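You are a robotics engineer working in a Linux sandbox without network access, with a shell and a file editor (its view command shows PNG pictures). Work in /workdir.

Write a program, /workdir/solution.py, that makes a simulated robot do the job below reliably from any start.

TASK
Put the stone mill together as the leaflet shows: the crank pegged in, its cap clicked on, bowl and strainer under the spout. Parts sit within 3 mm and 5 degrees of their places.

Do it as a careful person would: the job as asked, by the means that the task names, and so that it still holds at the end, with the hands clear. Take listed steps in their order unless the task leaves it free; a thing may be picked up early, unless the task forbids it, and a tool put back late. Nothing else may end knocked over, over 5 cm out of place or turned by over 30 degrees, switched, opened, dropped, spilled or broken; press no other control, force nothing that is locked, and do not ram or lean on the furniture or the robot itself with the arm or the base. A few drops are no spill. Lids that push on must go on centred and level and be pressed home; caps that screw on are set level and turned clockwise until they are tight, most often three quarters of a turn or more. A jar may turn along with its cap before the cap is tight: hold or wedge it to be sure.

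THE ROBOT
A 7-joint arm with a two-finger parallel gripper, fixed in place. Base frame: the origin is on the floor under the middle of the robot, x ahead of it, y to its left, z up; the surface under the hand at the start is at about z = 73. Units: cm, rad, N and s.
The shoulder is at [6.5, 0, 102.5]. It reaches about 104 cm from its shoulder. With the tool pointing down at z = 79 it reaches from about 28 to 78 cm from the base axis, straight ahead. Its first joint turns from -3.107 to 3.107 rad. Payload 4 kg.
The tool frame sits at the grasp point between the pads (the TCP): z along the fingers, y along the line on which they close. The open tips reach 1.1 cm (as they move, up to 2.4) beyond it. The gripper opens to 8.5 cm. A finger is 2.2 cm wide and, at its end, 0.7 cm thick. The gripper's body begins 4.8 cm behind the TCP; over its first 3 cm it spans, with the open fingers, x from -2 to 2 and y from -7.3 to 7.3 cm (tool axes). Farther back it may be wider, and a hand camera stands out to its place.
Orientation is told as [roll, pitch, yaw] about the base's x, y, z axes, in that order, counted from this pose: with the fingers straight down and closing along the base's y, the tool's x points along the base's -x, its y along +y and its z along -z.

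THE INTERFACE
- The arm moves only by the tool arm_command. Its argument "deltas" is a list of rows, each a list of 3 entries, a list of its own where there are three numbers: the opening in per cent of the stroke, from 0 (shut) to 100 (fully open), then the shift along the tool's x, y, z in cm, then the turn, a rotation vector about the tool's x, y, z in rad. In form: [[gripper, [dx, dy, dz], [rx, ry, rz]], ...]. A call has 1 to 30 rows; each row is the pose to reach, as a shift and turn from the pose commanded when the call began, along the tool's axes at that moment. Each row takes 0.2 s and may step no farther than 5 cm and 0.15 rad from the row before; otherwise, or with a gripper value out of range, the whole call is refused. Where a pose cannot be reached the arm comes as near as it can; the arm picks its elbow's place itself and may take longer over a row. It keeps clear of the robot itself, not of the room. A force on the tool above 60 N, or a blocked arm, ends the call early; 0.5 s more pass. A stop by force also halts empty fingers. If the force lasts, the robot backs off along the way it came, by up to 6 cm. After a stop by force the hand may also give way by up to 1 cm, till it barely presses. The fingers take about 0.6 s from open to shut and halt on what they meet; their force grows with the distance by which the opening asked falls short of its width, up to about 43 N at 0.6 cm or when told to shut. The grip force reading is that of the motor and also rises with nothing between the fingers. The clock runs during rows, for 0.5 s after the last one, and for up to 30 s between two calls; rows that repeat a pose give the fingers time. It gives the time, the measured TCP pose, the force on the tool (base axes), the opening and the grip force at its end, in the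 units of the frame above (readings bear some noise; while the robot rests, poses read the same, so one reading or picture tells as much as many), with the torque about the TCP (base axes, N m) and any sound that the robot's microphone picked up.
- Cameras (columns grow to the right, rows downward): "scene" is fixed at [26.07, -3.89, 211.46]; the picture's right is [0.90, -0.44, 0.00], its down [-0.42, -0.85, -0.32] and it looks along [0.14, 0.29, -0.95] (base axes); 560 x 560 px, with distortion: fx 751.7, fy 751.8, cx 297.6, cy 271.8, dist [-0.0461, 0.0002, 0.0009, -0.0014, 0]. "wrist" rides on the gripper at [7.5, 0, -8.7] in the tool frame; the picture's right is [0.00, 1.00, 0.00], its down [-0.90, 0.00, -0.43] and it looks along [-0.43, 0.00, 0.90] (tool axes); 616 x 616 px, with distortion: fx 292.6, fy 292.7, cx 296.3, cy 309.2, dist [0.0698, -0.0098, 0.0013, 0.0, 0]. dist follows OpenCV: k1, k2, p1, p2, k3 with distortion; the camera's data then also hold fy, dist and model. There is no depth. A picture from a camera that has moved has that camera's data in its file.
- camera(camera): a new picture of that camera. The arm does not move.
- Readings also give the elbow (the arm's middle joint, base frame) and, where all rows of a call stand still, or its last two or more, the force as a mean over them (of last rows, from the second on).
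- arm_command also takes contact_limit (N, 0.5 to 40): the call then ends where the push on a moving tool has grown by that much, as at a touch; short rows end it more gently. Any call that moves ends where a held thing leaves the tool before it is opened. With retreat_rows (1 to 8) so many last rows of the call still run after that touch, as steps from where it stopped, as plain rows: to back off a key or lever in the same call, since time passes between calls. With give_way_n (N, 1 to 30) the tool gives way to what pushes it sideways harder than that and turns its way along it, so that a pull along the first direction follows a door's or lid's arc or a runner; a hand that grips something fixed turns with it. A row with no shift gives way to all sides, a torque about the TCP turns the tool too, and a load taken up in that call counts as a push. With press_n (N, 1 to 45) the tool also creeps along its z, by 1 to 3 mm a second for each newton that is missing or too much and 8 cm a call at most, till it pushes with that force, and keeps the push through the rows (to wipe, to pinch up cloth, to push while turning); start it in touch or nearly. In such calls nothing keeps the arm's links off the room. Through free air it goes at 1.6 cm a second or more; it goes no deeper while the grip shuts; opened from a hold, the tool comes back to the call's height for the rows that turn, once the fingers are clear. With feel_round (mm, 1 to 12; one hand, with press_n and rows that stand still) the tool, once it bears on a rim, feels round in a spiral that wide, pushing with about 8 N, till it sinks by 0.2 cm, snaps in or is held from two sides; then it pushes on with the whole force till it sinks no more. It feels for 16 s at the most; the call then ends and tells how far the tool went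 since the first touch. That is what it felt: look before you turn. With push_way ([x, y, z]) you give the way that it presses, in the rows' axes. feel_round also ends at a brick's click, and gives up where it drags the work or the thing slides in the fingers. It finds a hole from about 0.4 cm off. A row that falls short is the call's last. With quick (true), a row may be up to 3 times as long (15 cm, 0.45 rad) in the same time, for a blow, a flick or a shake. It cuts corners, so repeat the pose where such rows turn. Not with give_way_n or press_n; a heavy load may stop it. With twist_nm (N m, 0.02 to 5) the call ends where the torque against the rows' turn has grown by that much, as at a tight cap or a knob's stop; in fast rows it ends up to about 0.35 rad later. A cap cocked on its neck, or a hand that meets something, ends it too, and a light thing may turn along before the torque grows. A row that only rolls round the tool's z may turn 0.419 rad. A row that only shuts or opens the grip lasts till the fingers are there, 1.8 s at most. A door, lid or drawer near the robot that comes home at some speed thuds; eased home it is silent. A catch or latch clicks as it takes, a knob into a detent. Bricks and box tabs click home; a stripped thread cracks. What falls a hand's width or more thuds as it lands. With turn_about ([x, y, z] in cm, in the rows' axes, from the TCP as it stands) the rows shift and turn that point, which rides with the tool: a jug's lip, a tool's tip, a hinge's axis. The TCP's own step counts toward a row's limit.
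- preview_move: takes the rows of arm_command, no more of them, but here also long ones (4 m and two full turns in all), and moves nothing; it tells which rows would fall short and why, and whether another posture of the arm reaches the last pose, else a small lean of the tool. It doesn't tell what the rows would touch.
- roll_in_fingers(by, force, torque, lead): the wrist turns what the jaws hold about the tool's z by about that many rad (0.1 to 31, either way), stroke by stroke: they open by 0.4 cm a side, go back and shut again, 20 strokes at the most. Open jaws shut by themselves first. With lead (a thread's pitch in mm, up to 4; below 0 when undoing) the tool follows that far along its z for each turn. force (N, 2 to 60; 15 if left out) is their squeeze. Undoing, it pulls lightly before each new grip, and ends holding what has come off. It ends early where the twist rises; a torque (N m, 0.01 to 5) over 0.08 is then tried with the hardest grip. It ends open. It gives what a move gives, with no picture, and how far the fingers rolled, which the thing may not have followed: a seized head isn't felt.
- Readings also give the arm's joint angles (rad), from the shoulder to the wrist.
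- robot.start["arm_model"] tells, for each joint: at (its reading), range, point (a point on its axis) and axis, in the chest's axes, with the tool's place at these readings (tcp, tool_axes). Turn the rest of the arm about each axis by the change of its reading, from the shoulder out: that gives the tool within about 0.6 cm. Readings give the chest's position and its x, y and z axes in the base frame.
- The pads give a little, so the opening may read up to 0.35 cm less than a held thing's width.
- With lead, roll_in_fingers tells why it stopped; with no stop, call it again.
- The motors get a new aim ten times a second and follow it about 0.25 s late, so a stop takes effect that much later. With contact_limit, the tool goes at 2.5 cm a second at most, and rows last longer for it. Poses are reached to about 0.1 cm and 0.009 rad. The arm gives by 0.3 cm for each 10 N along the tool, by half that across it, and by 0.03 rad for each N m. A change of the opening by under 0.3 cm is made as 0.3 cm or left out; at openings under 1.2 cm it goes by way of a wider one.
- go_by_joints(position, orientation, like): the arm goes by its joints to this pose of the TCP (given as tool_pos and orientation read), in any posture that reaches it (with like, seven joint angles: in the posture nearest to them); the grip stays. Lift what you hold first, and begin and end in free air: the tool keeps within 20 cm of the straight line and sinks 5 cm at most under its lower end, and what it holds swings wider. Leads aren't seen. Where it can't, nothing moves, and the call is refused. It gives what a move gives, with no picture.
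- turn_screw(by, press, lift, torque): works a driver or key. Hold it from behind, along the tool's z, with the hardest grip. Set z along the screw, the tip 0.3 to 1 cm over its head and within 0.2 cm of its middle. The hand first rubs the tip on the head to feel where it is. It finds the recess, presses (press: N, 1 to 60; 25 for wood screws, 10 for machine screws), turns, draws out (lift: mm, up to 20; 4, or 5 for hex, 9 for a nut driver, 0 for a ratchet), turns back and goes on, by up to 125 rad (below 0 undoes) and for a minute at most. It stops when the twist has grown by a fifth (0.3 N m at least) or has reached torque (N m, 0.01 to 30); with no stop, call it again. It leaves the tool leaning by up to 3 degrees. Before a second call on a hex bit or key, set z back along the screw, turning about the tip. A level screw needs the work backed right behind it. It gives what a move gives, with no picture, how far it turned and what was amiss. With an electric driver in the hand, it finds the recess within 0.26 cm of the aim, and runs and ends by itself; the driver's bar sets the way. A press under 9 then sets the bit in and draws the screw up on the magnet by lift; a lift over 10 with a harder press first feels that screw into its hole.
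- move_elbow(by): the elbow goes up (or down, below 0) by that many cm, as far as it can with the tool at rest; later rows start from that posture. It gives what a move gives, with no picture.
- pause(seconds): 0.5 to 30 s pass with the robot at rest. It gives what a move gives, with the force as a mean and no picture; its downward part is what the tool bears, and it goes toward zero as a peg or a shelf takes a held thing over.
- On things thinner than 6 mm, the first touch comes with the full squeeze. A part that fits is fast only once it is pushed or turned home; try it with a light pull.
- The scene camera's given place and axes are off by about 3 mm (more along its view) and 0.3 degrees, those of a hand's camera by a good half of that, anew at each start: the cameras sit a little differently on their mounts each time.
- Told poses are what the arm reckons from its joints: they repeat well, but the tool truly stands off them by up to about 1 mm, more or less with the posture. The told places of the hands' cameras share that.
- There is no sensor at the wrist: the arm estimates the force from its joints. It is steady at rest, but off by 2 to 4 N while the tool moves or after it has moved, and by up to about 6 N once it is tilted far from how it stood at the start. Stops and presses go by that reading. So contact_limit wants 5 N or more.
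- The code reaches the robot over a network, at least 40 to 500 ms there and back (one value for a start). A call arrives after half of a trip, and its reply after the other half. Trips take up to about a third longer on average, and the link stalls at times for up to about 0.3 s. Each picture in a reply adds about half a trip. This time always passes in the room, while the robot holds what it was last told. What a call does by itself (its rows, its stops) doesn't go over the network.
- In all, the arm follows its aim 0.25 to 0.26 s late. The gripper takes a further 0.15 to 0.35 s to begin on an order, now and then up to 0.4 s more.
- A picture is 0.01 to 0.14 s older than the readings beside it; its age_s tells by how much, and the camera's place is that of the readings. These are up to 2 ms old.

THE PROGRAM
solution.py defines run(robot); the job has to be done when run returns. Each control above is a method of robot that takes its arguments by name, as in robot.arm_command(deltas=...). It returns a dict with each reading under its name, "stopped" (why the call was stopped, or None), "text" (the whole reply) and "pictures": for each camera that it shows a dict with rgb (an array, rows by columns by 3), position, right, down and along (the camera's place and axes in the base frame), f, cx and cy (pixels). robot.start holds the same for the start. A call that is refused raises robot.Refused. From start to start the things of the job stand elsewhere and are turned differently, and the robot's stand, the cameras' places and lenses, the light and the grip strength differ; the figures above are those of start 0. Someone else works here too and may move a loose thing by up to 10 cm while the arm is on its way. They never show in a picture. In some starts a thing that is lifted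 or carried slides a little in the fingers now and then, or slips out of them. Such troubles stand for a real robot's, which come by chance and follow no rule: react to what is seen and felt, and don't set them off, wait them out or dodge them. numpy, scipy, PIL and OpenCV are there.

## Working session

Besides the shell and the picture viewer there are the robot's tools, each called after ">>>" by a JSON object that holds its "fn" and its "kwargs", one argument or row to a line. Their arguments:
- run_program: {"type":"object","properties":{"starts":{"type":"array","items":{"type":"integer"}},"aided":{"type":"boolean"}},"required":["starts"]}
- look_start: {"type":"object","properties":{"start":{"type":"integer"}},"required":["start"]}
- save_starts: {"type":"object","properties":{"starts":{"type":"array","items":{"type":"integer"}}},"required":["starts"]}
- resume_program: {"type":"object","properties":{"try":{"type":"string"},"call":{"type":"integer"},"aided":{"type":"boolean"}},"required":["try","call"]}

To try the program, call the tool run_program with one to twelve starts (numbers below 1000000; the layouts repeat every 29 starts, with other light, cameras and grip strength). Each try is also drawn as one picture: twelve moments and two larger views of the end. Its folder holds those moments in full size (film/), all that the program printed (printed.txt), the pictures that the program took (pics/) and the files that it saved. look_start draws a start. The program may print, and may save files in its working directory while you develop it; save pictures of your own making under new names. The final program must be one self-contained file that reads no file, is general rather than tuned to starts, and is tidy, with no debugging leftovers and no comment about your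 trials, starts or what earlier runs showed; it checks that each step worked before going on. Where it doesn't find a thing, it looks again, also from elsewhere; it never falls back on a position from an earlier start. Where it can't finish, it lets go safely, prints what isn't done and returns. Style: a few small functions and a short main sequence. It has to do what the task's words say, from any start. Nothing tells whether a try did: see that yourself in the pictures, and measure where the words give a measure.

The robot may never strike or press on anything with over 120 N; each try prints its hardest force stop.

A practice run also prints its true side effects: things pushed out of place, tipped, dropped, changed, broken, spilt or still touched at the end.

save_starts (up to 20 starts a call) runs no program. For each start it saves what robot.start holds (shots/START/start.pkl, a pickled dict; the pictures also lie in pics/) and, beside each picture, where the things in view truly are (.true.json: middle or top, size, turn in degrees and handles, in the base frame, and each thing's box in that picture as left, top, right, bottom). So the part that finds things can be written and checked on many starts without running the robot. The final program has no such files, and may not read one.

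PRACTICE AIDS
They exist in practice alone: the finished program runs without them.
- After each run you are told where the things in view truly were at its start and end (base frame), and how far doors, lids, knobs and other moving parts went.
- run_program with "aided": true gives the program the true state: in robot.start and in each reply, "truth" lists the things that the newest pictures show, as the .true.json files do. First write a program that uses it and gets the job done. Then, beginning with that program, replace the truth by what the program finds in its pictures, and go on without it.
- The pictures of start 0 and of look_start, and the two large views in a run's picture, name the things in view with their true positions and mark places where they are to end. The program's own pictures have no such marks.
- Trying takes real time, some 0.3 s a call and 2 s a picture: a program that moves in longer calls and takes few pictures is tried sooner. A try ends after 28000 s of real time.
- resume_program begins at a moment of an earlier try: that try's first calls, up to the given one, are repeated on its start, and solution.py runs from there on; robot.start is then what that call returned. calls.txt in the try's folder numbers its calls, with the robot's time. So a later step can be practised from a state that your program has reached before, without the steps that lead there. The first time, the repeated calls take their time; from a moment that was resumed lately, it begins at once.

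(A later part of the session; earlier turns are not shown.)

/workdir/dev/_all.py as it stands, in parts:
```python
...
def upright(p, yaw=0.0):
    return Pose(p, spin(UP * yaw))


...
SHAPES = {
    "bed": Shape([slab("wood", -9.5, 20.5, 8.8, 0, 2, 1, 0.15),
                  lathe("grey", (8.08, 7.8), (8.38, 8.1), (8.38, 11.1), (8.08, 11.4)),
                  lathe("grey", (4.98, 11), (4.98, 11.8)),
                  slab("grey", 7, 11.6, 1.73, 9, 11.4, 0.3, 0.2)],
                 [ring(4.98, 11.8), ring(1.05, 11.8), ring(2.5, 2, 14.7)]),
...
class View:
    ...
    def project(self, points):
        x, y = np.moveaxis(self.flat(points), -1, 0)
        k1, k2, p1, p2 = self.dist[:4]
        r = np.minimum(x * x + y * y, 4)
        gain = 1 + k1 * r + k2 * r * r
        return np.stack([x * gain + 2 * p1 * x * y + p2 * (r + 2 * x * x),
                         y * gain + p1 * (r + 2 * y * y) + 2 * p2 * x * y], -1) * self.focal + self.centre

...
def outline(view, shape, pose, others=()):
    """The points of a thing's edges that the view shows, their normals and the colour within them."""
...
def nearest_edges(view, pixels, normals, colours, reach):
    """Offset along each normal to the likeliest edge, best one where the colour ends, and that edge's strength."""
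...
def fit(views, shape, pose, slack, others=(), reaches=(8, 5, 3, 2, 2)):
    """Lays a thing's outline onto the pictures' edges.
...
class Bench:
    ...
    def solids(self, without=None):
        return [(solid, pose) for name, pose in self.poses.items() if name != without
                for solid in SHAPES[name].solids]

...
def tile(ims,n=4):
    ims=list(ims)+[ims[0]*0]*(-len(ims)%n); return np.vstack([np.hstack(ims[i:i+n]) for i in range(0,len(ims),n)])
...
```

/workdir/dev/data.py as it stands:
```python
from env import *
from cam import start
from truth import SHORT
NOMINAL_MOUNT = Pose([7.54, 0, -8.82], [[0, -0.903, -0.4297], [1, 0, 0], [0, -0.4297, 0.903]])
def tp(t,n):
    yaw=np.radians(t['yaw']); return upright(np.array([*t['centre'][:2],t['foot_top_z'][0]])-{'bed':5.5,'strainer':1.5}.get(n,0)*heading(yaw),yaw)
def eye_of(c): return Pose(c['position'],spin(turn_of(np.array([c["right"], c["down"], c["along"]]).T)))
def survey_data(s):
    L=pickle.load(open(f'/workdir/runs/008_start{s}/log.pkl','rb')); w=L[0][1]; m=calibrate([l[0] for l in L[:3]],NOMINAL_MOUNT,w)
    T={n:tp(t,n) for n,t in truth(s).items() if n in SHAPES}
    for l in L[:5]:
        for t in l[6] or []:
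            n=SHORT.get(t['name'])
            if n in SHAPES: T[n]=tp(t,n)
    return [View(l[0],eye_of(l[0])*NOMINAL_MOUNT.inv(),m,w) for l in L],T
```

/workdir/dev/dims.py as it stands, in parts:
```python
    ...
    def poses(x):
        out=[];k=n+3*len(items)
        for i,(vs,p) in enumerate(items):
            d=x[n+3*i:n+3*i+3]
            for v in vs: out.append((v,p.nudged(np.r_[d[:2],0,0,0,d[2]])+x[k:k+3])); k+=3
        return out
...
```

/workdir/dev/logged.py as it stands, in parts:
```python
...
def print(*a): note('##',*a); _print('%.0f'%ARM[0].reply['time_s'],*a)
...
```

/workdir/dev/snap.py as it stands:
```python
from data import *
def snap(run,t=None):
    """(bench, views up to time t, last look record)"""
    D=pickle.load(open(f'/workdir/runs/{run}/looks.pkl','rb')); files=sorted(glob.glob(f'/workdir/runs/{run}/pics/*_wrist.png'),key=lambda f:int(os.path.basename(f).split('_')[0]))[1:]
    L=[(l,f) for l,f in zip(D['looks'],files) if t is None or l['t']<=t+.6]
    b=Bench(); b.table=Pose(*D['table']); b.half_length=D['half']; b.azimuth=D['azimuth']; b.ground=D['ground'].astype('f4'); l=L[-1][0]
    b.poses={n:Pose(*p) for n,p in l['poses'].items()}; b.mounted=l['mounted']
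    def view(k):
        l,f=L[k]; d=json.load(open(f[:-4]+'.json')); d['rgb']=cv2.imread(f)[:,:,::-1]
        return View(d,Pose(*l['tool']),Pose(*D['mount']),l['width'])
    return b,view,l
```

```bash
cd /workdir && cat > dev/lg.sh <<'E'
#!/bin/bash
# lg.sh RUN T0 T1 [regex]
awk -v a=$2 -v b=$3 '$1>=a && $1<=b' /workdir/runs/$1/log.txt | grep -E "${4:-.}" | sed -E 's/ +/ /g; s/tilt 0 //g; s/yaw -?0( |$)//g; s/0\.([0-9])/.\1/g; s/stopped in row/row/; s/the tool went since the first touch/went/' | cut -c1-${W:-210}
E
chmod +x dev/lg.sh; dev/lg.sh 017_start31 150 590 | grep -v "^ *[0-9]* plan"
```

```text
 157 held stone s.88 slid [ .02 .02 -.03] [ .4 -.2 .4] misfit [5. .08 .01] err [-.08 -.18 .02] 
 157 mill bed s.84 err [-.13 -.18 -.03] 
 160 held stone s.92 slid [ 0. 0. -0.] [ .2 -.2 .3] misfit [3.63 .01 .01] err [-.12 -.2 -.01] 
 160 mill bed s.75 err [-.09 -.2 -.04] 
 169 ! ['row 26: contact'] F [ .5 .3 -7.6] z 89.8 w 7.15
 169 held stone s.84 slid [-0. 0. 0.] [ 0. -.2 .2] misfit [.03 .14 .02] err [-.1 -.17 -.01] 
 169 pushed stone True left .03 F [ .5 .3 -7.6]
 171 held stone s.84 slid [ 0. -0. 0.] [.1 .1 .1] misfit [.02 .16 .01] err [-.14 -.17 -.03] 
 178 in_place stone .90 misfit [.01 .08 .02] err [-.04 -.11 -.01] bed s.82 err [-.08 -.18 -.02] 
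 184 hover crank (45.69 -4.61 73.00 yaw 71.0 tilt .2) .82 moved .10 err [-.01 -.21 -.05] 
 192 took crank w 2.60 short .00
 204 held crank s.95 slid [ .12 -0. -.05] [ 0. .2 -0. ] misfit [4.57 .11 0. ] err [-.1 -.13 .14] tilt 2 
 204 mill bed s.86 err [-.07 -.07 -.02] | stone s.92 err [-.04 -0. -.02] 
 207 held crank s.92 slid [ .01 0. -.01] [ 0. .1 -0. ] misfit [3.19 .09 .01] err [-.11 -.1 .06] tilt 2 
 207 mill bed s1.00 err [-.08 -.05 -.05] yaw 1 | stone s.98 err [-.06 -0. -.06] 
 215 held crank s.91 slid [-.01 -.01 -0. ] [-0. .2 0. ] misfit [-.09 .13 .01] err [-.04 -.07 .01] tilt 1 
 215 pushed crank True left -.08 F [.7 5. 2.7]
 222 in_place crank .85 misfit [-.13 .02 0. ] err [-.04 -.26 .11] tilt 1 bed s.99 err [-.08 -.07 -.06] yaw 1 | stone s.98 err [-.07 -.04 -.05] 
 228 hover peg (51.24 2.03 73.00 yaw 6.0 tilt .2) 1.00 moved .03 err [-.05 -.16 .04] tilt 0
 235 took peg w 1.55 short .02
 240 held peg s1.00 slid [ .01 -.03 .03] [ .3 -0. -0. ] misfit [5.08 .02 0. ] err [-.09 -.12 -.04] tilt 2
 240 mill bed s.86 err [-.1 -.14 -.01] | stone s.84 err [-.07 -.11 -.05] 
 242 held peg s.98 slid [ .01 -.01 0. ] [ .2 .3 -0. ] misfit [3.55 .06 .01] err [-.11 -.12 -.06] tilt 2
 242 mill bed s.84 err [-.13 -.17 0. ] | stone s.87 err [-.11 -.14 -.03] 
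 252 ! ['row 27: contact'] F [.4 2.7 .9] z 92.9 w 1.55
 252 held peg s1.00 slid [-.01 .02 .02] [-0. -.1 0. ] misfit [.12 .09 .01] err [-.12 -.15 -.09] tilt 3
 252 pushed peg True left .14 F [.4 2.7 .9]
 258 in_place peg 1.00 misfit [.18 .01 0. ] err [-.06 -.14 -.03] tilt 1 bed s.87 err [-.12 -.18 0. ] | stone s.85 err [-.11 -.14 -.03] 
 263 hover spindle (44.32 11.29 73.62 yaw 12.5 tilt .3) .94 moved .06 err [ .03 -.2 -.03] tilt 0
 271 took spindle w 1.20 short .08
 277 held spindle s.91 slid [ .03 -0. .05] [ .1 -.2 -0. ] misfit [3.75 .19 .01] err [-.03 -.15 -.08] tilt 1
 277 mill bed s.80 err [-.1 -.22 .03] | stone s.85 err [-.08 -.19 -.02] | crank s.91 err [ 0. -.24 .14] tilt 1 yaw -1
 279 held spindle s.86 slid [-.01 0. .01] [ 0. -0. -0.] misfit [2.28 .06 0. ] err [-.13 -.19 -.12] tilt 1
 279 mill bed s.83 err [-.13 -.23 .01] | stone s.82 err [-.1 -.19 -.01] | crank s.95 err [-.01 -.2 .15] tilt 1 yaw -1
 287 held spindle s.79 slid [ 0. -.01 .01] [ .1 .3 -0. ] misfit [-.27 .02 .01] err [-.12 -.19 -.08] tilt 1
 287 pushed spindle True left -.26 F [-.8 .6 1.4]
 292 in_place spindle .62 misfit [-.21 .03 .02] err [-.03 -.16 -.03] tilt 1 bed s.83 err [-.13 -.22 .01] | stone s.93 err [-.1 -.17 -.01] | crank s.99 err [-.07 -.21 .14] tilt 1 yaw -1
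 297 hover grip (55.67 12.10 72.97 yaw 14.5 tilt .3) .92 moved .06 err [-.04 -.2 -.03] tilt 0
 305 took grip w 2.52 short -.05
 312 held grip s.61 slid [ .23 -.02 1.11] [0. 2.1 0. ] misfit [6.72 .3 .04] err [ .05 -.05 .49] tilt 0
 312 mill bed s.78 err [-0. -.28 -.01] | stone s.44 err [ .01 -.23 -.06] | crank s.96 err [-.03 -.21 .09] tilt 1 yaw -1 | spindle s.92 err [-.01 -.16 -.07] tilt 1
 314 held grip s.86 slid [-.04 -0. .38] [ 0. -2.9 -0. ] misfit [6. .19 .05] err [ .03 -.03 .12] tilt 2
 314 mill bed s.83 err [ .01 -.27 -.02] yaw 1 | stone s.41 err [ 0. -.22 -.05] | crank s1.00 err [-.03 -.2 .09] tilt 1 | spindle s.97 err [-.02 -.15 -.07] tilt 1
 317 held grip s.85 slid [-.07 0. .11] [-0. .5 -0. ] misfit [6.24 .08 0. ] err [ .05 -.13 .07] tilt 0
 317 mill bed s.83 err [ 0. -.29 -.01] | stone s.54 err [-.01 -.24 -.06] | crank s1.00 err [-.04 -.21 .08] tilt 1 | spindle s1.00 err [-0. -.16 -.08] tilt 1
 331 held grip s.89 slid [-.02 -0. .03] [ 0. .4 -0. ] misfit [.1 .06 .01] err [-.03 -.22 .02] tilt 0
 331 pushed grip True left .13 F [-.7 1.1 5.9]
 337 in_place grip .83 misfit [.16 .02 .01] err [-.04 -.09 .11] tilt 1 bed s.85 err [-.06 -.27 -.02] | stone s.89 err [-.03 -.21 -.03] | crank s.99 err [-.05 -.2 .12] tilt 1 yaw -1 | spindle s1.00 err [-.01 -.1
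 344 hover cap (59.57 -34.69 72.99 yaw -32.4 tilt .6) 1.00 moved .15 err [-.12 -.1 .04] tilt 0
 351 took cap w 2.15 short -.01
 358 held cap s.97 slid [ 0. -0. .06] [ 0. -.1 0. ] misfit [2.8 .31 .01] err [-.14 -.19 -.04] tilt 1
 358 mill bed s.87 err [-.12 -.23 .02] | stone s.92 err [-.09 -.19 .01] | crank s.95 err [-.07 -.21 .15] tilt 1 yaw -1 | spindle s1.00 err [-.01 -.12 -.01] tilt 1
 361 held cap s.94 slid [-.01 -0. .01] [ 0. -.1 0. ] misfit [1.25 .02 .01] err [-.12 -.2 -.07] tilt 1
 361 mill bed s.83 err [-.14 -.25 .02] | stone s.90 err [-.11 -.21 -.03] | crank s.98 err [-.08 -.24 .12] tilt 1 yaw -1 | spindle s.00 err [-.01 -.15 -.05] tilt 1
 367 held cap s.96 slid [-.01 -0. .01] [ 0. -.1 0. ] misfit [.09 .05 .02] err [-.1 -.16 -.06] tilt 1
 367 pushed cap True left .10 F [-.5 2. 4.4]
 370 ! ['heard: snap'] F [ .5 4.1 12.5] z 96.7 w 2.15
 372 clicked True
 378 in_place cap .98 misfit [.12 .02 .03] err [-.11 -.22 -.04] tilt 1 bed s.83 err [-.14 -.23 .01] | stone s.92 err [-.11 -.21 -.05] | crank s.96 err [-.07 -.13 .1 ] tilt 1 yaw -1 | spindle s.00 err [-.08 -.14
 384 hover hopper (45.80 27.30 73.18 yaw 4.0 tilt .7) .92 moved .16 err [ .01 -.18 -.12] tilt 0
 392 took hopper w 5.35 short -.03
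 400 held hopper s.60 slid [ .07 -.02 -0. ] [-.1 -.2 0. ] misfit [3.08 .11 0. ] err [-.13 -.12 -.12] tilt 1
 400 mill bed s.83 err [-.15 -.19 -.04] | stone s.74 err [-.1 -.16 -.08] yaw -1
 403 held hopper s.62 slid [ .02 0. -.02] [-.1 .2 0. ] misfit [1.69 .05 .01] err [-.09 -.12 -.04] tilt 1
 403 mill bed s.86 err [-.11 -.18 -.04] | stone s.75 err [-.06 -.16 -.05] yaw -1
 410 held hopper s.68 slid [ 0. -0. -.01] [-.1 .1 0. ] misfit [.04 .05 .01] err [-.13 -.2 -.07] tilt 1
 410 pushed hopper True left .03 F [-1.5 2.6 4.5]
 415 in_place hopper .94 misfit [-.04 .05 .03] err [-.09 -.16 -.07] bed s.86 err [-.14 -.16 -.03] | stone s.83 err [-.08 -.17 .02] yaw -2
 423 hover bowl (71.38 -39.58 72.87 yaw -13.3 tilt .0) 1.00 moved .16 err [-.12 -.08 -.13] tilt 0
 430 took bowl w .55 short .02
 437 held bowl s.82 slid [-.06 .1 .48] [-.9 .2 -.1] misfit [1.97 4.09 .02] err [-.13 -.11 -.21] tilt 2
 437 mill bed s.47 err [-.22 -.05 -.01] 
 439 held bowl s.78 slid [-0. .01 -.01] [-0. .1 -0. ] misfit [1.07 2.46 0. ] err [-.14 -.12 -.19] tilt 1
 439 mill bed s.56 err [-.18 -.03 -.04] 
 444 held bowl s.75 slid [-.07 -.09 -.02] [ .1 -.4 -0. ] misfit [-.2 .11 0. ] err [-.18 0. -.19] tilt 0
 444 pushed bowl True left -.22 F [.2 .9 .7]
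 450 in_place bowl .54 misfit [-.36 .07 .01] err [-.13 .14 -.38] bed s.69 err [-.17 .2 -.08] 
 455 hover strainer (48.09 -35.05 72.95 yaw 85.0 tilt .2) .94 moved .13 err [-.18 -.06 .02] 
 462 took strainer w 1.60 short .02
 463 ! ['row 5: the held thing left the tool'] F [-.3 .1 -.7] z 79.1 w .00
 463 ## strainer: it slipped out of the fingers
 479 detect strainer (47.92 -34.93 72.93 yaw 84.9 tilt .1) .89 err [-.14 -.14 0. ] 
 479 in_place strainer .01 misfit [-.31 .01 0. ] err [2.35 9.14 3.08] yaw -176 
 487 hover strainer (47.94 -34.86 72.95 yaw 85.2 tilt .1) .90 moved .10 err [-.14 -.07 .02] 
 494 took strainer w 1.60 short .01
 504 held strainer s.94 slid [-.02 -.02 .04] [-.1 -.3 -.1] misfit [4.08 4.09 0. ] err [-.06 -.14 -.02] 
 504 mill bed s.99 err [-.08 -.04 -.08] | bowl s.62 err [-.09 -.04 -.34] tilt 0
 507 held strainer s.96 slid [-0. 0. -0.] [ 0. 0. -0.] misfit [2.56 2.51 0. ] err [-.05 -.13 -.1 ] 
 507 mill bed s1.00 err [-.04 -.17 -.08] | bowl s.81 err [-.06 -.1 -.3 ] tilt 0
 514 ! ['row 20: contact'] F [-1.7 .8 1. ] z 8.8 w 1.60
 522 ! ['went: [.0, -.76, -3.58]', 'row 10: it sank and bears again, or is held from two sides'] F [-1.4 1.1 1.3] z 77.1 w 1.60
 522 held strainer s.83 slid [-.29 -.01 .44] [ 0. -1.5 -0. ] misfit [-2.91 .66 .12] err [-.09 .48 -3.32] tilt 39 
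 522 pushed strainer True left -3.30 F [-1.4 1.1 1.3]
 529 in_place strainer .33 misfit [.31 .26 .03] err [-.12 -.29 -.11] tilt 9 yaw 1 bed s.52 err [-.08 -.14 -.1 ] | bowl s.01 err [-.1 -.77 -.62] tilt 9
 539 hover strainer (68.63 -22.70 76.79 yaw -9.8 tilt .6) .41 moved .22 err [-.19 -.38 -.02] tilt 9 
 547 took strainer w 1.60 short .03
 547 held strainer s.71 slid [ .17 0. -1.04] [ 0. -14.6 0. ] misfit [1.33 .48 .24] err [-.12 -.4 .49] tilt 9 
 561 detect bed (88.18 -14.43 72.97 yaw -153.7 tilt .0) .04 err [14.35 -3.26 -.03] yaw -63
 586 detect bed (68.96 -8.23 73.00 yaw -9.8 tilt .2) .76 err [ 0. -.14 -0. ] 
 586 mill bed s.26 err [-.08 -.14 -.1 ] | bowl s-1.00 err [-.1 -.77 -.62] tilt 9
 586 ## strainer: the mill has been moved
```

View /workdir/runs/017_start31/dbg1.png

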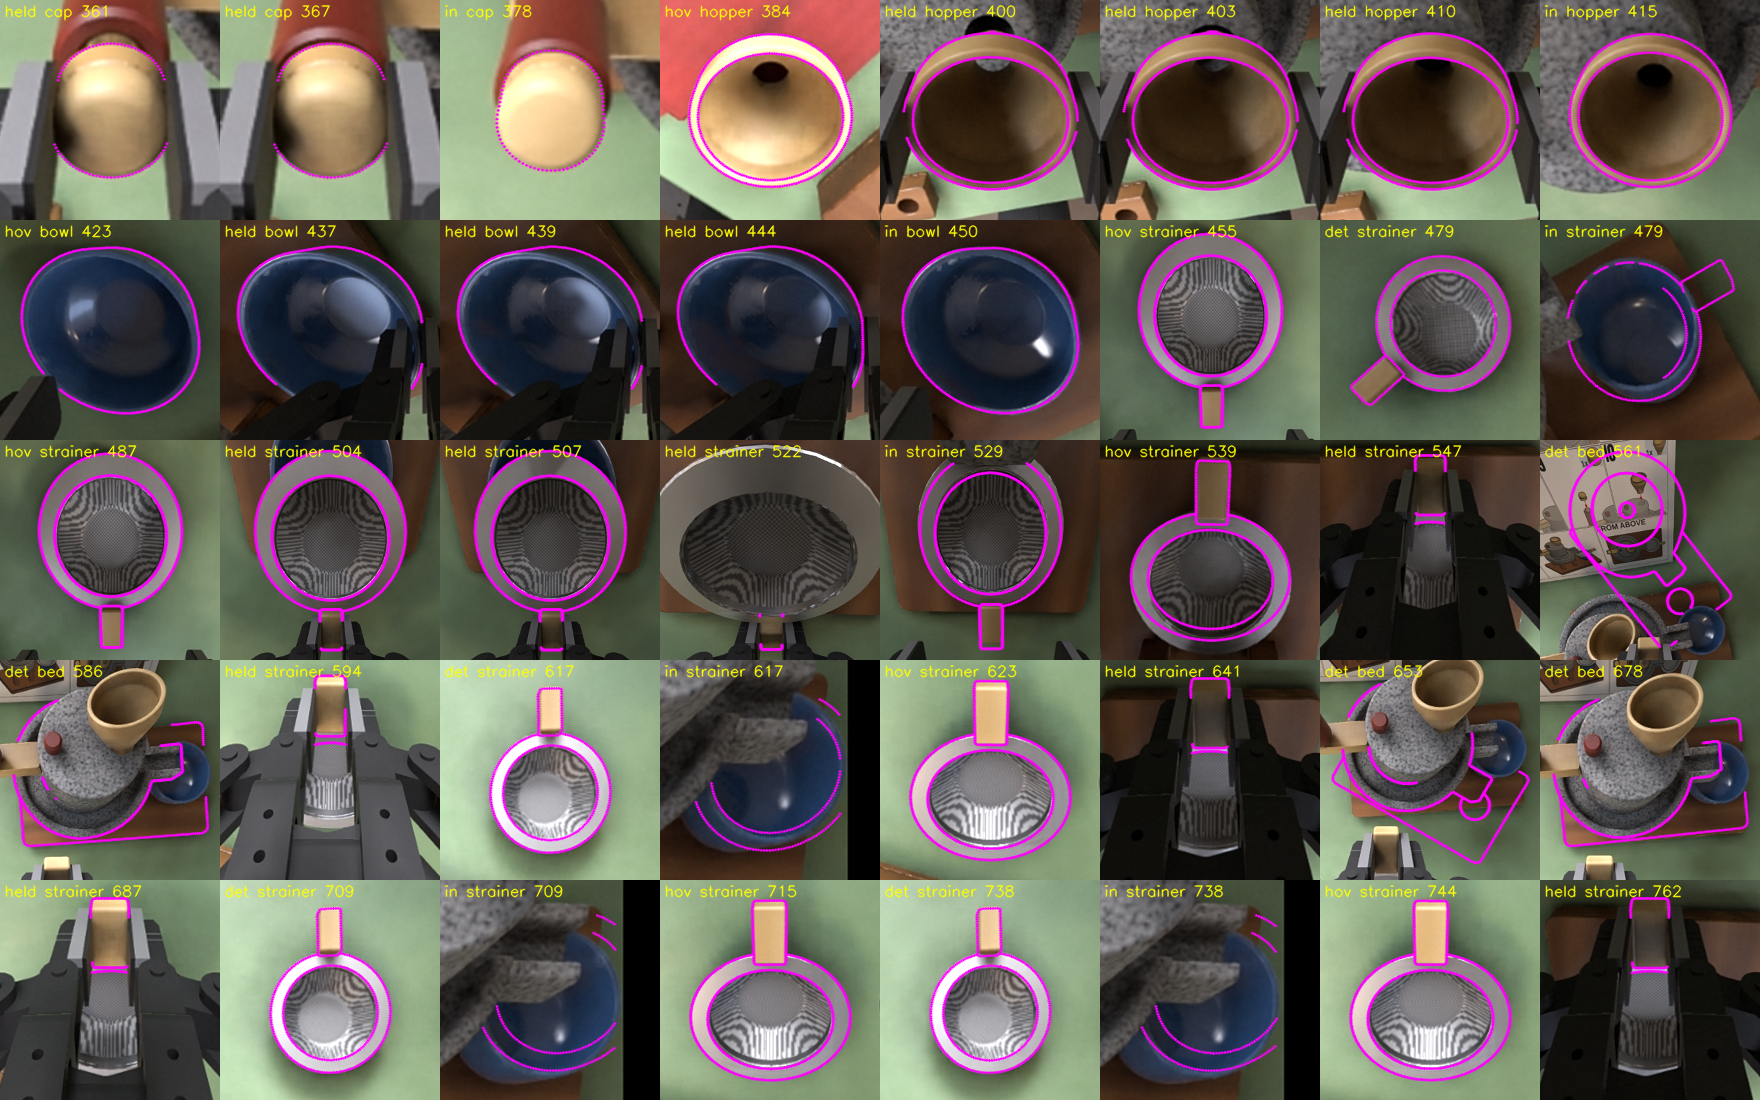

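```bash
cd /workdir && dev/lg.sh 017_start31 700 900 'took|!|##|held'; echo; dev/lg.sh 017_start34 100 200; echo; dev/lg.sh 017_start38 40 345 | grep -v "held bush\|held pin"
```

```text
 722 took strainer w 1.60 short .05
 723 ! ['row 6: the held thing left the tool'] F [-.1 1.4 -2. ] z 79.5 w .00
 723 ## strainer: it slipped out of the fingers
 751 took strainer w 1.60 short -.01
 762 held strainer s.65 slid [ .06 .01 -.05] [ 0. -1. -0.] misfit [4.15 4.1 .02] err [-.23 -.05 -.05] 
 798 ## strainer: the mill has been moved
 808 held strainer s1.00 slid [0. 0. 0.] [0. 0. 0.] misfit [-1.55 35.94 1.94] err [-.02 -.25 -.02] tilt 1 
 842 took strainer w 1.60 short .04
 845 ! ['row 7: the held thing left the tool'] F [ 0. 1.1 -2.1] z 92.2 w .00
 845 ## strainer: it slipped out of the fingers
 874 took strainer w 1.60 short -.01
 878 ! ['heard: thud', 'row 9: the held thing left the tool'] F [-.1 .3 -.5] z 94.8 w .00
 878 ## strainer: it slipped out of the fingers

 105 held pin s.83 slid [.02 .01 .04] [ 0. .5 -0. ] misfit [.08 .12 .01] err [ .09 .05 -.03] tilt 0
 105 pushed pin True left .12 F [-1.4 -2.4 5.6]
 110 in_place pin .75 misfit [.1 .03 .01] err [ .09 .08 -.01] bed s.92 err [ 0. .07 -.04] | bush s.98 err [ .1 .04 -.11] tilt 0
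 110 plan stone 8.40 lean 0 target None q [ .61 1.11 .32 .38 -.29 1.67 .17]
 115 hover stone (39.79 48.35 73.01 yaw -85.1 tilt .2) .98 moved .18 err [.09 .04 .01] 
 122 took stone w 7.17 short .22
 134 held stone s.82 slid [-.04 .03 .03] [ .6 -.4 -.3] misfit [5.1 .05 2.62] err [-0. .02 .07] 
 134 mill bed s.90 err [-.08 .01 -.03] 
 135 held stone s.88 slid [ 0. -0. .01] [.2 .2 0. ] misfit [3.44 .03 2.63] err [.05 .04 .01] 
 135 mill bed s.86 err [-.08 0. -.04] 
 144 held stone s.81 slid [-0. -0. 0.] [.1 .1 .1] misfit [.07 .06 2.63] err [.04 .01 .02] 
 144 pushed stone True left .08 F [ 2.5 -.1 -2.5]
 154 held stone s.73 slid [-.04 -.01 -.04] [ .4 -.3 -.3] misfit [.07 .11 .01] err [.08 .01 .02] yaw -1
 161 in_place stone .81 misfit [.08 .04 .01] err [.19 .06 .05] bed s.78 err [ .11 .01 -.03] 
 161 plan crank 2.16 lean 20 target None q [ .61 1.12 .42 .31 -.38 1.69 -1.31]
 169 hover crank (41.70 19.89 72.92 yaw -108.4 tilt .0) .86 moved .24 err [-0. -.01 -.13] 
 175 took crank w 2.59 short -.03
 183 held crank s.58 slid [-.07 -.04 -.03] [-.1 .2 .3] misfit [4.73 .24 .01] err [ .02 .11 -0. ] 
 196 detect bed (64.48 35.97 72.99 yaw -137.0 tilt .2) .74 err [ .07 .11 -.01] 
 196 mill bed s.00 err [ .11 .01 -.03] | stone s-1.00 err [.19 .06 .05] 
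 196 ## crank: the mill has been moved

 47 hover bush (29.82 34.18 72.96 yaw 56.1 tilt .3) .00 moved .06 err [ 8.92 -4.03 -.04] tilt 0
 47 ## bush: it is not where it was
 60 detect bush (21.00 38.32 72.97 yaw -.1 tilt .2) .91 err [ .1 .12 -.03] tilt 0
 60 in_place bush .02 misfit [-.23 0. 0. ] err [25.03 14.49 1.04] 
 60 plan bush .01 lean 0 target None q [ 1.35 -.28 .14 2.39 .1 .6 -.11]
 67 hover bush (2.96 38.23 72.92 yaw 66.2 tilt .4) .87 moved .11 err [ .06 .04 -.08] tilt 0
 73 took bush w 1.99 short -.01
 80 mill bed s.87 err [ .06 .05 -.1 ] 
 82 mill bed s.85 err [ .05 .04 -.11] 
 88 pushed bush True left .07 F [.2 .3 6. ]
 94 in_place bush .84 misfit [-.09 .01 0. ] err [ .02 .03 -.21] bed s.88 err [ .04 .05 -.11] 
 94 plan pin .01 lean 0 target None q [ .99 .98 .23 .71 -.19 1.48 .1 ]
 99 hover pin (18.26 51.59 73.33 yaw 74.8 tilt .1) .71 moved .07 err [ .06 .08 -.07] tilt 0
 106 took pin w 1.01 short -.07
 112 mill bed s.88 err [ .06 .06 -.09] | bush s.82 err [ .03 .04 -.19] tilt 0
 114 mill bed s.86 err [ .05 .05 -.12] | bush s.90 err [ .02 .03 -.22] tilt 0
 122 pushed pin True left .23 F [-1.8 -2.5 6.3]
 128 in_place pin .80 misfit [-.08 .01 0. ] err [-.05 .05 -.28] bed s.90 err [ .05 .07 -.1 ] | bush s.96 err [ .04 .05 -.21] tilt 0
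 128 plan stone 13.38 lean 25 target [ 1.17 -7.41 -0. ] q [ .98 .96 .21 .7 -.17 1.48 .11]
 133 hover stone (33.07 7.64 72.94 yaw 3.2 tilt .1) .96 moved .13 err [-.02 .04 -.06] 
 144 ## stone: the fingers cannot get at it
 158 detect stone (34.32 63.67 72.85 yaw 2.3 tilt .2) .98 err [ .02 .16 -.15] yaw -1
 158 in_place stone .10 misfit [-.24 .01 .01] err [ 11.55 -1.9 11.46] yaw -46 
 158 plan stone 11.29 lean 0 target None q [ 1.38 .37 .17 1.7 -.13 .64 .11]
 165 hover stone (34.28 63.59 72.89 yaw 2.4 tilt .2) .99 moved .11 err [-.02 .09 -.11] yaw -1
 173 took stone w 7.18 short .40
 183 held stone s.89 slid [-.1 .02 -.01] [ .8 -.3 -.7] misfit [5.08 .01 .02] err [ .06 .02 -.12] tilt 1 yaw -1
 183 mill bed s.69 err [ .04 .05 -.07] 
 185 held stone s.95 slid [0. 0. .01] [ .3 .1 -.2] misfit [3.34 .05 .01] err [ .01 .01 -.13] yaw -1
 185 mill bed s.63 err [ .06 .04 -.06] 
 187 held stone s.92 slid [0. 0. 0.] [ 0. 0. -0.] misfit [3.63 .05 .01] err [ .07 .04 -.13] tilt 1 yaw -1
 187 mill bed s.59 err [ .04 .04 -.08] 
 189 held stone s.93 slid [-0. 0. 0.] [-0. 0. -0.] misfit [3.46 .01 .01] err [ .04 .1 -.12] tilt 1 yaw -1
 189 mill bed s.60 err [ .04 .05 -.07] 
 198 held stone s.85 slid [-.01 0. 0. ] [-0. -.2 -0. ] misfit [0. .12 .01] err [ .05 .07 -.07] 
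 198 pushed stone True left .00 F [ 1.7 .2 -5.4]
 200 held stone s.86 slid [ 0. 0. -0.] [-0. -0. -0.] misfit [.02 .09 .01] err [ .04 .06 -.06] 
 208 in_place stone .87 misfit [-.04 .09 .02] err [-.01 .09 -.11] yaw -1 bed s.71 err [ .07 .05 -.07] 
 208 plan crank .45 lean 0 target None q [ 1.02 .98 .23 .61 -.17 1.57 -.09]
 215 hover crank (47.75 27.60 72.99 yaw -57.2 tilt .1) .86 moved .18 err [-.05 .1 -.06] 
 222 took crank w 2.61 short .06
 229 held crank s.88 slid [-.01 .01 -.07] [ 0. -.1 -.2] misfit [4.68 .19 0. ] err [-.02 .1 -.08] tilt 1 
 229 mill bed s.87 err [ .49 -.49 0. ] | stone s.00 err [ .41 -.45 -.04] yaw -1
 231 held crank s.85 slid [ .01 -0. -.01] [ 0. 0. -0.] misfit [3.22 .03 .01] err [-.04 .04 -.06] tilt 1 
 231 mill bed s.91 err [ .36 -.38 -.02] | stone s.00 err [ .29 -.34 -.07] yaw -1
 240 ! ['row 24: contact'] F [-.9 4.4 .6] z 89.8 w 2.61
 257 ! ['went: [-.12, -.3, .03]'] F [-3.3 8.9 2.3] z 89.8 w 2.61
 257 held crank s.63 slid [ .03 -.01 .07] [0. .1 0. ] misfit [.41 .29 .03] err [-.02 .07 -.11] tilt 1 yaw -1
 257 pushed crank False left .35 F [-3.3 8.9 2.3]
 260 held crank s.79 slid [-.01 0. -.07] [ 0. -.9 .1] misfit [2.3 .07 .03] err [-.03 .01 -.07] tilt 1 
 260 mill bed s.72 err [ .36 -.39 -.01] | stone s.00 err [ .39 -.25 -.06] yaw -1
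 262 held crank s.87 slid [ .01 .01 -.02] [0. .1 0. ] misfit [3.27 .05 0. ] err [-.07 .01 0. ] tilt 1 
 262 mill bed s.89 err [ .35 -.42 -.02] | stone s.00 err [ .37 -.27 -.06] 
 271 ! ['row 24: contact'] F [-1.3 3.1 -.6] z 89.8 w 2.61
 288 ! ['went: [-.13, -.39, .22]'] F [-.3 1.2 -4.1] z 9.0 w 2.61
 288 held crank s.66 slid [ .02 -.02 .03] [-0. -.3 .2] misfit [.33 .41 .04] err [ 0. .06 -.09] tilt 2 
 288 pushed crank False left .25 F [-.3 1.2 -4.1]
 290 held crank s.79 slid [-.01 -0. -.01] [0. .4 .1] misfit [2.47 .1 .02] err [-.08 .05 -.03] tilt 1 
 290 mill bed s.78 err [ .38 -.42 -.02] | stone s.00 err [ .71 -.57 -.06] 
 292 held crank s.81 slid [ .01 0. -.01] [ 0. .1 -0. ] misfit [3.21 .06 .01] err [-.08 .06 -.07] tilt 1 
 292 mill bed s.91 err [ .38 -.45 -.02] | stone s.00 err [ .71 -.6 -.06] 
 301 ! ['row 24: contact'] F [.9 3.4 3. ] z 89.8 w 2.61
 318 ! ['went: [.03, -.22, .2]'] F [-2.9 8.2 -.5] z 9.0 w 2.61
 318 held crank s.67 slid [ .03 -0. .07] [-0. .6 .1] misfit [.4 .21 .03] err [-.03 .06 -.15] tilt 1 yaw -1
 318 pushed crank False left .32 F [-2.9 8.2 -.5]
 321 ## crank: it does not go in
 327 held crank s.85 slid [.04 .02 .13] [-0. 5. -.1] misfit [-13.47 22.1 1.99] err [.1 0. .06] tilt 5 
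 331 ! ['row 8: contact'] F [.5 .7 .9] z 75.7 w 2.61
```

```bash
cd /workdir && dev/lg.sh 017_start38 345 690 | cut -c1-190 | grep -v "mill bed" ; cat > dev/t12.py <<'E'
from snap import *
ims=[]
for run,t in (('017_start38',229),('017_start34',183)):
    b,view,l=snap(run,t); v=view(-1)
    im=(v.rgb[:,:,::-1]*1.3).clip(0,255).astype('u1')
    for n in ('bed','stone'):
        a,_,_=outline(v,SHAPES[n],b.poses[n],b.solids(without=n))
        for q in v.project(b.poses[n](a)): cv2.circle(im,tuple(np.round(q*8).astype(int)),5,(255,0,255),-1,cv2.LINE_AA,3)
    ims.append(cv2.resize(im[216:,108:508],(600,600),interpolation=cv2.INTER_CUBIC))
cv2.imwrite('pics/a.png',tile(ims,2))
E
python3 dev/t12.py
```

```text
 348 detect crank (38.16 34.08 72.92 yaw -157.4 tilt .1) .97 err [ .16 .08 -.13] 
 348 in_place crank .00 misfit [.69 0. 0. ] err [ 2.92 23.16 13.98] yaw 114 
 348 plan crank .23 lean 0 target None q [ 1.05 -.14 .04 2.3 .03 .54 -.04]
 356 hover crank (38.06 33.98 72.92 yaw -157.5 tilt .1) .79 moved .15 err [ .05 -.02 -.13] 
 363 took crank w 2.61 short .03
 371 held crank s.75 slid [-.08 -0. -.12] [ 0. -.1 -.1] misfit [4.64 .07 0. ] err [-.04 0. -.01] tilt 1 
 373 held crank s.77 slid [-0. -0. 0.] [ 0. -.1 -0. ] misfit [3.3 .05 .01] err [-.09 .08 -.03] tilt 1 
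 382 ! ['row 23: contact'] F [.3 4.2 2.6] z 89.6 w 2.61
 399 ! ['went: [-.02, -.3, .26]'] F [-3.1 6.9 -.6] z 89.9 w 2.61
 399 held crank s.62 slid [ .04 -.01 .04] [-0. .5 .2] misfit [.4 .26 .03] err [-.07 .08 -.16] tilt 1 
 399 pushed crank False left .32 F [-3.1 6.9 -.6]
 402 held crank s.78 slid [-.03 0. -.06] [-0. -.7 0. ] misfit [2.25 .14 .02] err [-.01 .02 -.09] 
 404 held crank s.77 slid [.02 0. .01] [0. .4 0. ] misfit [3.32 .31 .01] err [-.11 .05 .02] tilt 1 
 411 ! ['row 20: contact'] F [-2. 2. -2.5] z 89.7 w 2.61
 423 ! ['went: [-.01, -.54, .83]'] F [-1.6 9.4 -3.4] z 9.5 w 2.61
 423 held crank s.78 slid [ .01 -.01 .09] [-0. 1.7 0. ] misfit [.14 .86 .05] err [-0. .02 -.04] tilt 4 
 423 pushed crank True left .08 F [-1.6 9.4 -3.4]
 429 in_place crank .86 misfit [.05 .07 .01] err [-.03 .1 .06] tilt 1 bed s.60 err [ .1 -.03 -.02] | stone s.90 err [ .02 0. -.07] 
 429 plan peg .36 lean 0 target None q [ .97 1.02 -.26 .52 .21 1.62 1.3 ]
 435 hover peg (27.52 61.10 72.96 yaw 71.4 tilt .1) .97 moved .09 err [.02 .1 0. ] tilt 0
 441 took peg w 1.60 short .03
 447 held peg s.99 slid [-.12 -.02 -.05] [ .2 -.5 0. ] misfit [5.24 .06 .01] err [ .05 .15 -.02] tilt 1
 449 held peg s.98 slid [-.01 0. .01] [ .1 .3 -0. ] misfit [3.57 .04 .01] err [ .08 .13 -.08] tilt 1
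 458 ! ['row 27: contact'] F [.6 1.9 3.6] z 92.9 w 1.60
 458 held peg s.90 slid [-.02 0. .02] [ 0. -.1 -0. ] misfit [.16 .1 0. ] err [ .11 .1 -.1 ] tilt 2
 458 pushed peg True left .18 F [.6 1.9 3.6]
 463 in_place peg 1.00 misfit [.09 .01 0. ] err [ .04 .01 -.21] tilt 1 bed s.66 err [ .04 .04 -.06] | stone s.93 err [ .05 .02 -.11] 
 463 plan spindle .53 lean 10 target None q [ .96 1. -.04 .46 .02 1.68 .02]
 467 hover spindle (24.24 45.51 73.52 yaw 62.0 tilt .3) 1.00 moved .16 err [ .05 .03 -.13] tilt 0
 475 took spindle w 1.21 short .02
 481 held spindle s.90 slid [-.11 -.01 -.06] [-.1 -0. -0. ] misfit [3.72 .06 .01] err [ .07 .05 -.03] tilt 1
 483 held spindle s.87 slid [-.01 -0. 0. ] [-.1 .2 -0. ] misfit [2.33 .06 .01] err [ .02 .12 -.08] tilt 1
 485 held spindle s.89 slid [-.01 0. 0. ] [-.1 0. -0. ] misfit [2.31 .06 0. ] err [ .01 .09 -.08] tilt 1
 491 ! ['row 10: contact'] F [ 0. -.2 2. ] z 95.4 w 1.21
 509 ! ['went: [-.16, .37, -.03]'] F [ 1.8 -2.5 7.8] z 93.8 w 1.21
 509 held spindle s.88 slid [.01 .01 .02] [ 0. -.1 0. ] misfit [-.25 .43 .02] err [ .1 .09 -.14] tilt 0
 509 pushed spindle True left -.24 F [ 1.8 -2.5 7.8]
 515 in_place spindle .87 misfit [-.08 .05 .03] err [ .09 .07 -.17] tilt 1 bed s.73 err [ .08 .05 -.06] | stone s.59 err [ .2 .03 -.25] yaw -1 | crank s1.00 err [ .06 .03 -.12] tilt 1 yaw -1
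 515 plan grip .55 lean 10 target None q [ 1.02 .82 -.11 .84 .07 1.31 -.03]
 522 hover grip (45.47 17.41 72.97 yaw 23.1 tilt .2) .74 moved .04 err [ .06 .11 -.03] tilt 0
 530 took grip w 2.54 short .02
 538 held grip s.89 slid [-.18 0. -.08] [-.1 -.6 -0. ] misfit [7.82 .12 .01] err [-.02 .14 .05] tilt 1
 540 held grip s.88 slid [-.04 0. .05] [ 0. .5 -0. ] misfit [6.33 .05 .03] err [ .06 .11 -.05] tilt 1
 554 held grip s.76 slid [-.04 0. .06] [-.1 .7 -0. ] misfit [.08 .2 .06] err [-0. .03 -.14] tilt 1
 554 pushed grip True left .15 F [ .8 -.9 7.1]
 560 in_place grip .81 misfit [.06 .02 .18] err [-0. -.03 -.15] tilt 1 bed s.77 err [ .07 -.04 -.03] | stone s.76 err [ .11 -.07 -.25] yaw -1 | crank s1.00 err [ .01 .02 -.11] tilt 1 | spind
 560 plan grip 1.37 lean 21 target None q [ .94 .86 -.28 .76 .14 1.37 .48]
 564 hover grip (38.85 59.68 89.23 yaw 82.1 tilt 7.4) .89 moved .15 err [ .02 .09 -.09] tilt 1
 571 took grip w 2.61 short .01
 571 held grip s.71 slid [-.12 0. -.13] [.3 .9 .1] misfit [.25 .2 .22] err [.07 .08 .02] tilt 1
 575 ! ['row 7: contact'] F [2.6 1.5 2.5] z 94.0 w 2.61
 592 ! ['went: [.09, -.52, -.01]'] F [.1 6.5 5.9] z 93.9 w 2.61
 592 held grip s.74 slid [-.02 0. .02] [0. .7 0. ] misfit [.2 .37 .32] err [ 0. .15 -.03] tilt 2
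 592 pushed grip True left .44 F [.1 6.5 5.9]
 598 in_place grip .61 misfit [-.01 .01 .7 ] err [ .03 .06 -.68] tilt 1 bed s.85 err [ .05 .07 -.06] | stone s.87 err [-.02 .16 -.16] yaw -2 | crank s.95 err [-.01 .12 -.03] tilt 1 | spindle
 598 plan grip 5.24 lean 29 target None q [ .88 .71 -.26 1.12 .1 1.01 .3 ]
 603 hover grip (39.04 59.11 88.94 yaw 99.2 tilt 29.2) .55 moved .18 err [ .1 -.1 -.67] tilt 1
 603 hover grip (39.22 58.38 88.96 yaw 105.2 tilt 29.2) .51 moved .27 err [ .28 -.84 -.65] tilt 1
 611 took grip w 2.57 short .02
 623 held grip s.19 slid [-.01 .01 .5 ] [ .1 .2 -0. ] misfit [5.01 .25 .84] err [ 0. -.01 -1.01] tilt 1
 625 held grip s.22 slid [.03 .01 .03] [ 0. .4 -0. ] misfit [4.03 .46 .87] err [ .04 .02 -1.05] tilt 7
 628 held grip s.47 slid [.27 .01 .1 ] [-.1 2.8 -0. ] misfit [3.14 .27 .88] err [-.08 -.08 -1.21] tilt 41
 631 held grip s.30 slid [.74 .01 .15] [-0. -.2 0. ] misfit [2.23 .65 .96] err [ .39 .06 -1.32] tilt 56
 638 ! ['row 15: contact'] F [3.3 .8 1.4] z 92.7 w 2.54
 656 ! ['went: [-.35, -.12, -.28]'] F [ 2.8 -6.6 1.2] z 91.9 w 2.54
 656 held grip s.14 slid [0. 0. 0.] [-0. 0. 0.] misfit [-.98 1.5 .96] err [ .35 -.03 -1.31] tilt 65
 656 pushed grip True left .43 F [ 2.8 -6.6 1.2]
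 659 ! ['heard: thud'] F [.5 .9 2.4] z 92.0 w 3.94
 663 in_place grip .00 misfit [.01 0. 1. ] err [ .43 -8.1 16.07] tilt 90 bed s.57 err [ .06 -.01 -.05] | stone s.59 err [ .09 -.2 -.28] yaw -5 | crank s.06 err [ .75 .12 -.29] tilt 1 yaw 7 |
 663 ## grip: it is not in its place
 678 detect grip (37.31 68.37 74.28 yaw -79.7 tilt 89.9) .96 err [ .06 .16 -.01] tilt 90
 678 in_place grip .02 misfit [.34 .03 1. ] err [ .4 -8.11 16.52] tilt 90 
 678 ## grip: the fingers cannot get at it
```

View /workdir/pics/a.png

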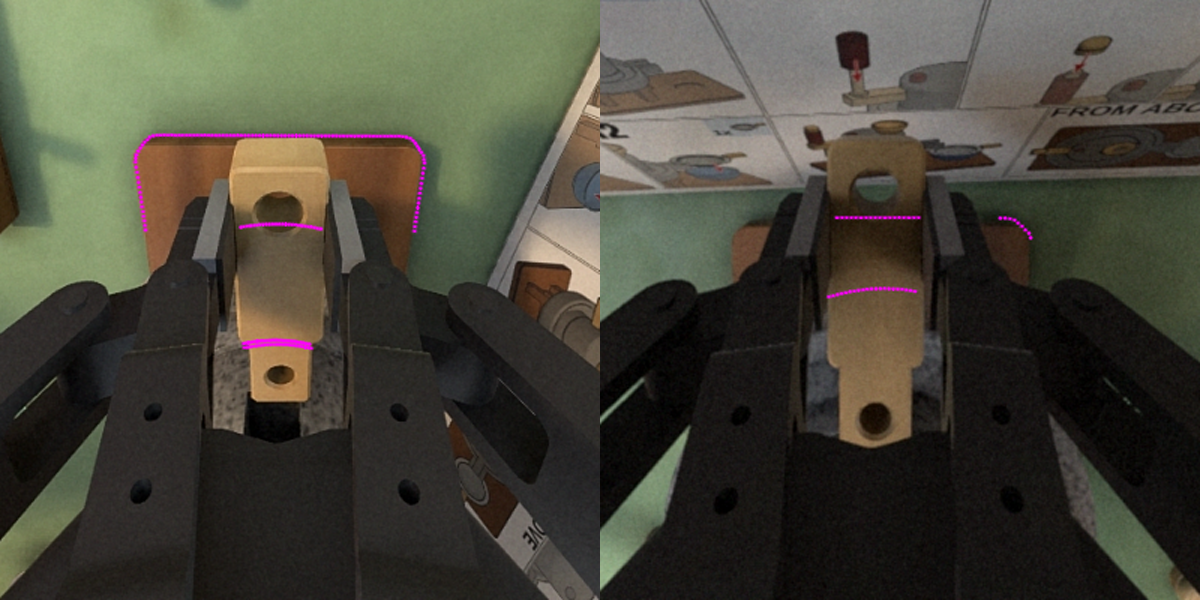

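```bash
cd /workdir && cat > dev/t13.py <<'E'
from snap import *
def offs(v,shape,pose,others):
    p,n,c=outline(v,shape,pose,others)
    if len(p)<8: return p,np.zeros(len(p))*np.nan,c
    o,s=nearest_edges(v,v.project(pose(p)),n,c,5); d=(pose(p)-v.eye.p)@v.eye.R[:,2]
    return p,np.where(s>4,o*d/v.focal[0],np.nan),c
for run in ('017_start31','017_start34','017_start38'):
    b,view,l=snap(run,140); b0,_,_=snap(run,50); V=[view(k) for k in range(5)]
    oth=b0.solids(without='bed'); S=SHAPES['bed']
    pose,_=fit(V,S,b0.poses['bed'],[.3,.3,.1,.001,.001,.01],oth)
    R={}
    for v in V:
        p,o,c=offs(v,S,pose,oth); w=c=='wood'
        for k,m in (('x0',p[:,0]<-9.2),('x1',p[:,0]>20.2),('y-',p[:,1]<-8.5),('y+',p[:,1]>8.5)):
            for lv,mm in (('lo',p[:,2]<1),('hi',p[:,2]>=1)): R.setdefault(k+lv,[]).extend(o[w&m&mm])
        R.setdefault('basin',[]).extend(o[(c=='grey')&(np.hypot(p[:,0],p[:,1])>8)&(p[:,0]<7)])
    print(run,{k:'%.2f/%d'%(np.nanmedian(x),len(x)) for k,x in R.items() if len(x)>5})
    pose,_=fit(V,SHAPES['bowl'],upright([*b0.poses['bowl'].p[:2],pose.p[2]]),[.3,.3,0,0,0,0],b0.solids(without='bowl'))
    for v in V:
        p,o,c=offs(v,SHAPES['bowl'],pose,b0.solids(without='bowl'))
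        if len(p)>50: print('   bowl far rim %.2f side %.2f'%(np.nanmedian(o[p[:,2]>4]),np.nanmedian(o[p[:,2]<4])),end='')
    print()
for t,z in ((423,72.97),(450,74.52)):
    b,view,l=snap('017_start31',t); v=view(-1); oth=b.solids(without='bowl')
    pose,_=fit([v],SHAPES['bowl'],upright([*b.poses['bowl'].p[:2],z]),[.3,.3,0,0,0,0],oth); p,o,c=offs(v,SHAPES['bowl'],pose,oth)
    print('near rim %.2f side %.2f'%(np.nanmedian(o[p[:,2]>4]),np.nanmedian(o[p[:,2]<4])),v.eye.p[2]-z-4.2,l['true']['bowl'])
E
python3 dev/t13.py 2>&1 | grep -v -i "warn\|return"
```

```text
Traceback (most recent call last):
  File "/workdir/dev/t13.py", line 10, in <module>
    pose,_=fit(V,S,b0.poses['bed'],[.3,.3,.1,.001,.001,.01],oth)
                   ~~~~~~~~^^^^^^^
KeyError: 'bed'
```

```bash
cd /workdir && sed -i 's/snap(run,50)/snap(run,100)/' dev/t13.py && python3 dev/t13.py 2>&1 | grep -v -i "warn\|return"
```

```text
017_start31 {'x0lo': '-0.13/112', 'x0hi': '-0.02/59', 'x1lo': '-0.06/6', 'x1hi': '0.02/217', 'y-lo': '-0.12/329', 'y-hi': '0.03/81', 'y+hi': '-0.05/154', 'basin': '-0.08/844'}
   bowl far rim 0.01 side -0.02   bowl far rim -0.08 side 0.05   bowl far rim -0.02 side -0.06
017_start34 {'x0hi': '-0.11/34', 'x1lo': '-0.45/146', 'x1hi': '-0.02/58', 'y-lo': '-0.07/211', 'y-hi': '0.01/127', 'y+hi': '-0.02/194', 'basin': '-0.05/590'}
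   bowl far rim -0.09 side 0.01   bowl far rim 0.05 side -0.02   bowl far rim -0.03 side -0.06
017_start38 {'x0lo': '-0.03/108', 'x0hi': '0.05/40', 'x1lo': '-0.29/107', 'x1hi': '0.02/119', 'y-lo': '-0.13/434', 'y-hi': '0.06/13', 'y+hi': '0.04/153', 'basin': '-0.05/691'}
   bowl far rim -0.01 side 0.02   bowl far rim 0.01 side 0.02   bowl far rim -0.02 side nan   bowl far rim 0.03 side -0.01
near rim -0.04 side -0.01 14.065248001644665 {'name': 'soy milk bowl', 'centre': [71.5, -39.5, 75.1], 'size': [8.8, 8.8, 4.2], 'yaw': -68.0, 'tilt': 0, 'foot_top_z': [73.0, 77.2]}
near rim -0.04 side -0.26 14.71034102866054 {'name': 'soy milk bowl', 'centre': [68.7, -22.8, 76.6], 'size': [8.8, 8.8, 4.2], 'yaw': 27.0, 'tilt': 0, 'foot_top_z': [74.5, 78.7]}
```

```bash
cd /workdir && cat > dev/t12.py <<'E'
from snap import *
ims=[]
for run,t,pt in (('017_start38',229,(-9.5,8,1)),('017_start38',229,(-9.5,-8,1)),('017_start38',215,(20,-8,1)),('017_start31',450,(20,-8,1)),('017_start31',504,(20,8,1)),('017_start34',134,(20,8,1)),('017_start38',80,(20,-8,1)),('017_start31',222,(20,-8,1))):
    b,view,l=snap(run,t); v=view(-1); P=b.poses['bed']; c=v.project(P(pt)); z=5
    M=np.array([[z,0,200-c[0]*z],[0,z,200-c[1]*z]]); im=cv2.warpAffine((v.rgb[:,:,::-1]*1.6).clip(0,255).astype('u1'),M,(400,400),flags=cv2.INTER_CUBIC)
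    for zz,col in ((0,(255,0,255)),(2,(0,255,255))):
        R=np.array([[-9.5,-8.8,zz],[20.5,-8.8,zz],[20.5,8.8,zz],[-9.5,8.8,zz],[-9.5,-8.8,zz]]); pts=np.vstack([np.linspace(a,bb,120) for a,bb in zip(R,R[1:])])
        for q in v.project(P(pts))*z+M[:,2]: cv2.circle(im,tuple(np.round(q*8).astype(int).tolist()),8,col,-1,cv2.LINE_AA,3)
    ims.append(im); print(P,tp(l['true']['bed'],'bed'),l['true']['bed']['size'])
cv2.imwrite('pics/a.png',tile(ims,4))
E
python3 dev/t12.py
```

```text
(45.86 52.62 72.93 yaw -43.2 tilt 0.0) (45.78 52.55 73.00 yaw -43.0 tilt 0.0) [30.0, 17.6, 11.8]
(45.86 52.62 72.93 yaw -43.2 tilt 0.0) (45.78 52.55 73.00 yaw -43.0 tilt 0.0) [30.0, 17.6, 11.8]
(45.86 52.62 72.93 yaw -43.2 tilt 0.0) (45.78 52.55 73.00 yaw -43.0 tilt 0.0) [30.0, 17.6, 11.8]
(68.78 -8.13 72.96 yaw -90.6 tilt 0.0) (69.00 -8.10 73.00 yaw -91.0 tilt 0.0) [30.0, 17.6, 11.8]
(68.79 -7.90 72.92 yaw -90.6 tilt 0.0) (69.00 -8.10 73.00 yaw -91.0 tilt 0.0) [30.0, 17.6, 11.8]
(64.44 35.91 72.97 yaw -137.2 tilt 0.0) (64.42 35.85 73.00 yaw -137.0 tilt 0.0) [30.0, 17.6, 11.8]
(45.95 52.71 72.87 yaw -43.2 tilt 0.1) (45.78 52.55 73.00 yaw -43.0 tilt 0.0) [30.0, 17.6, 11.8]
(68.87 -8.15 72.95 yaw -90.5 tilt 0.0) (69.00 -8.10 73.00 yaw -91.0 tilt 0.0) [30.0, 17.6, 11.8]
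```

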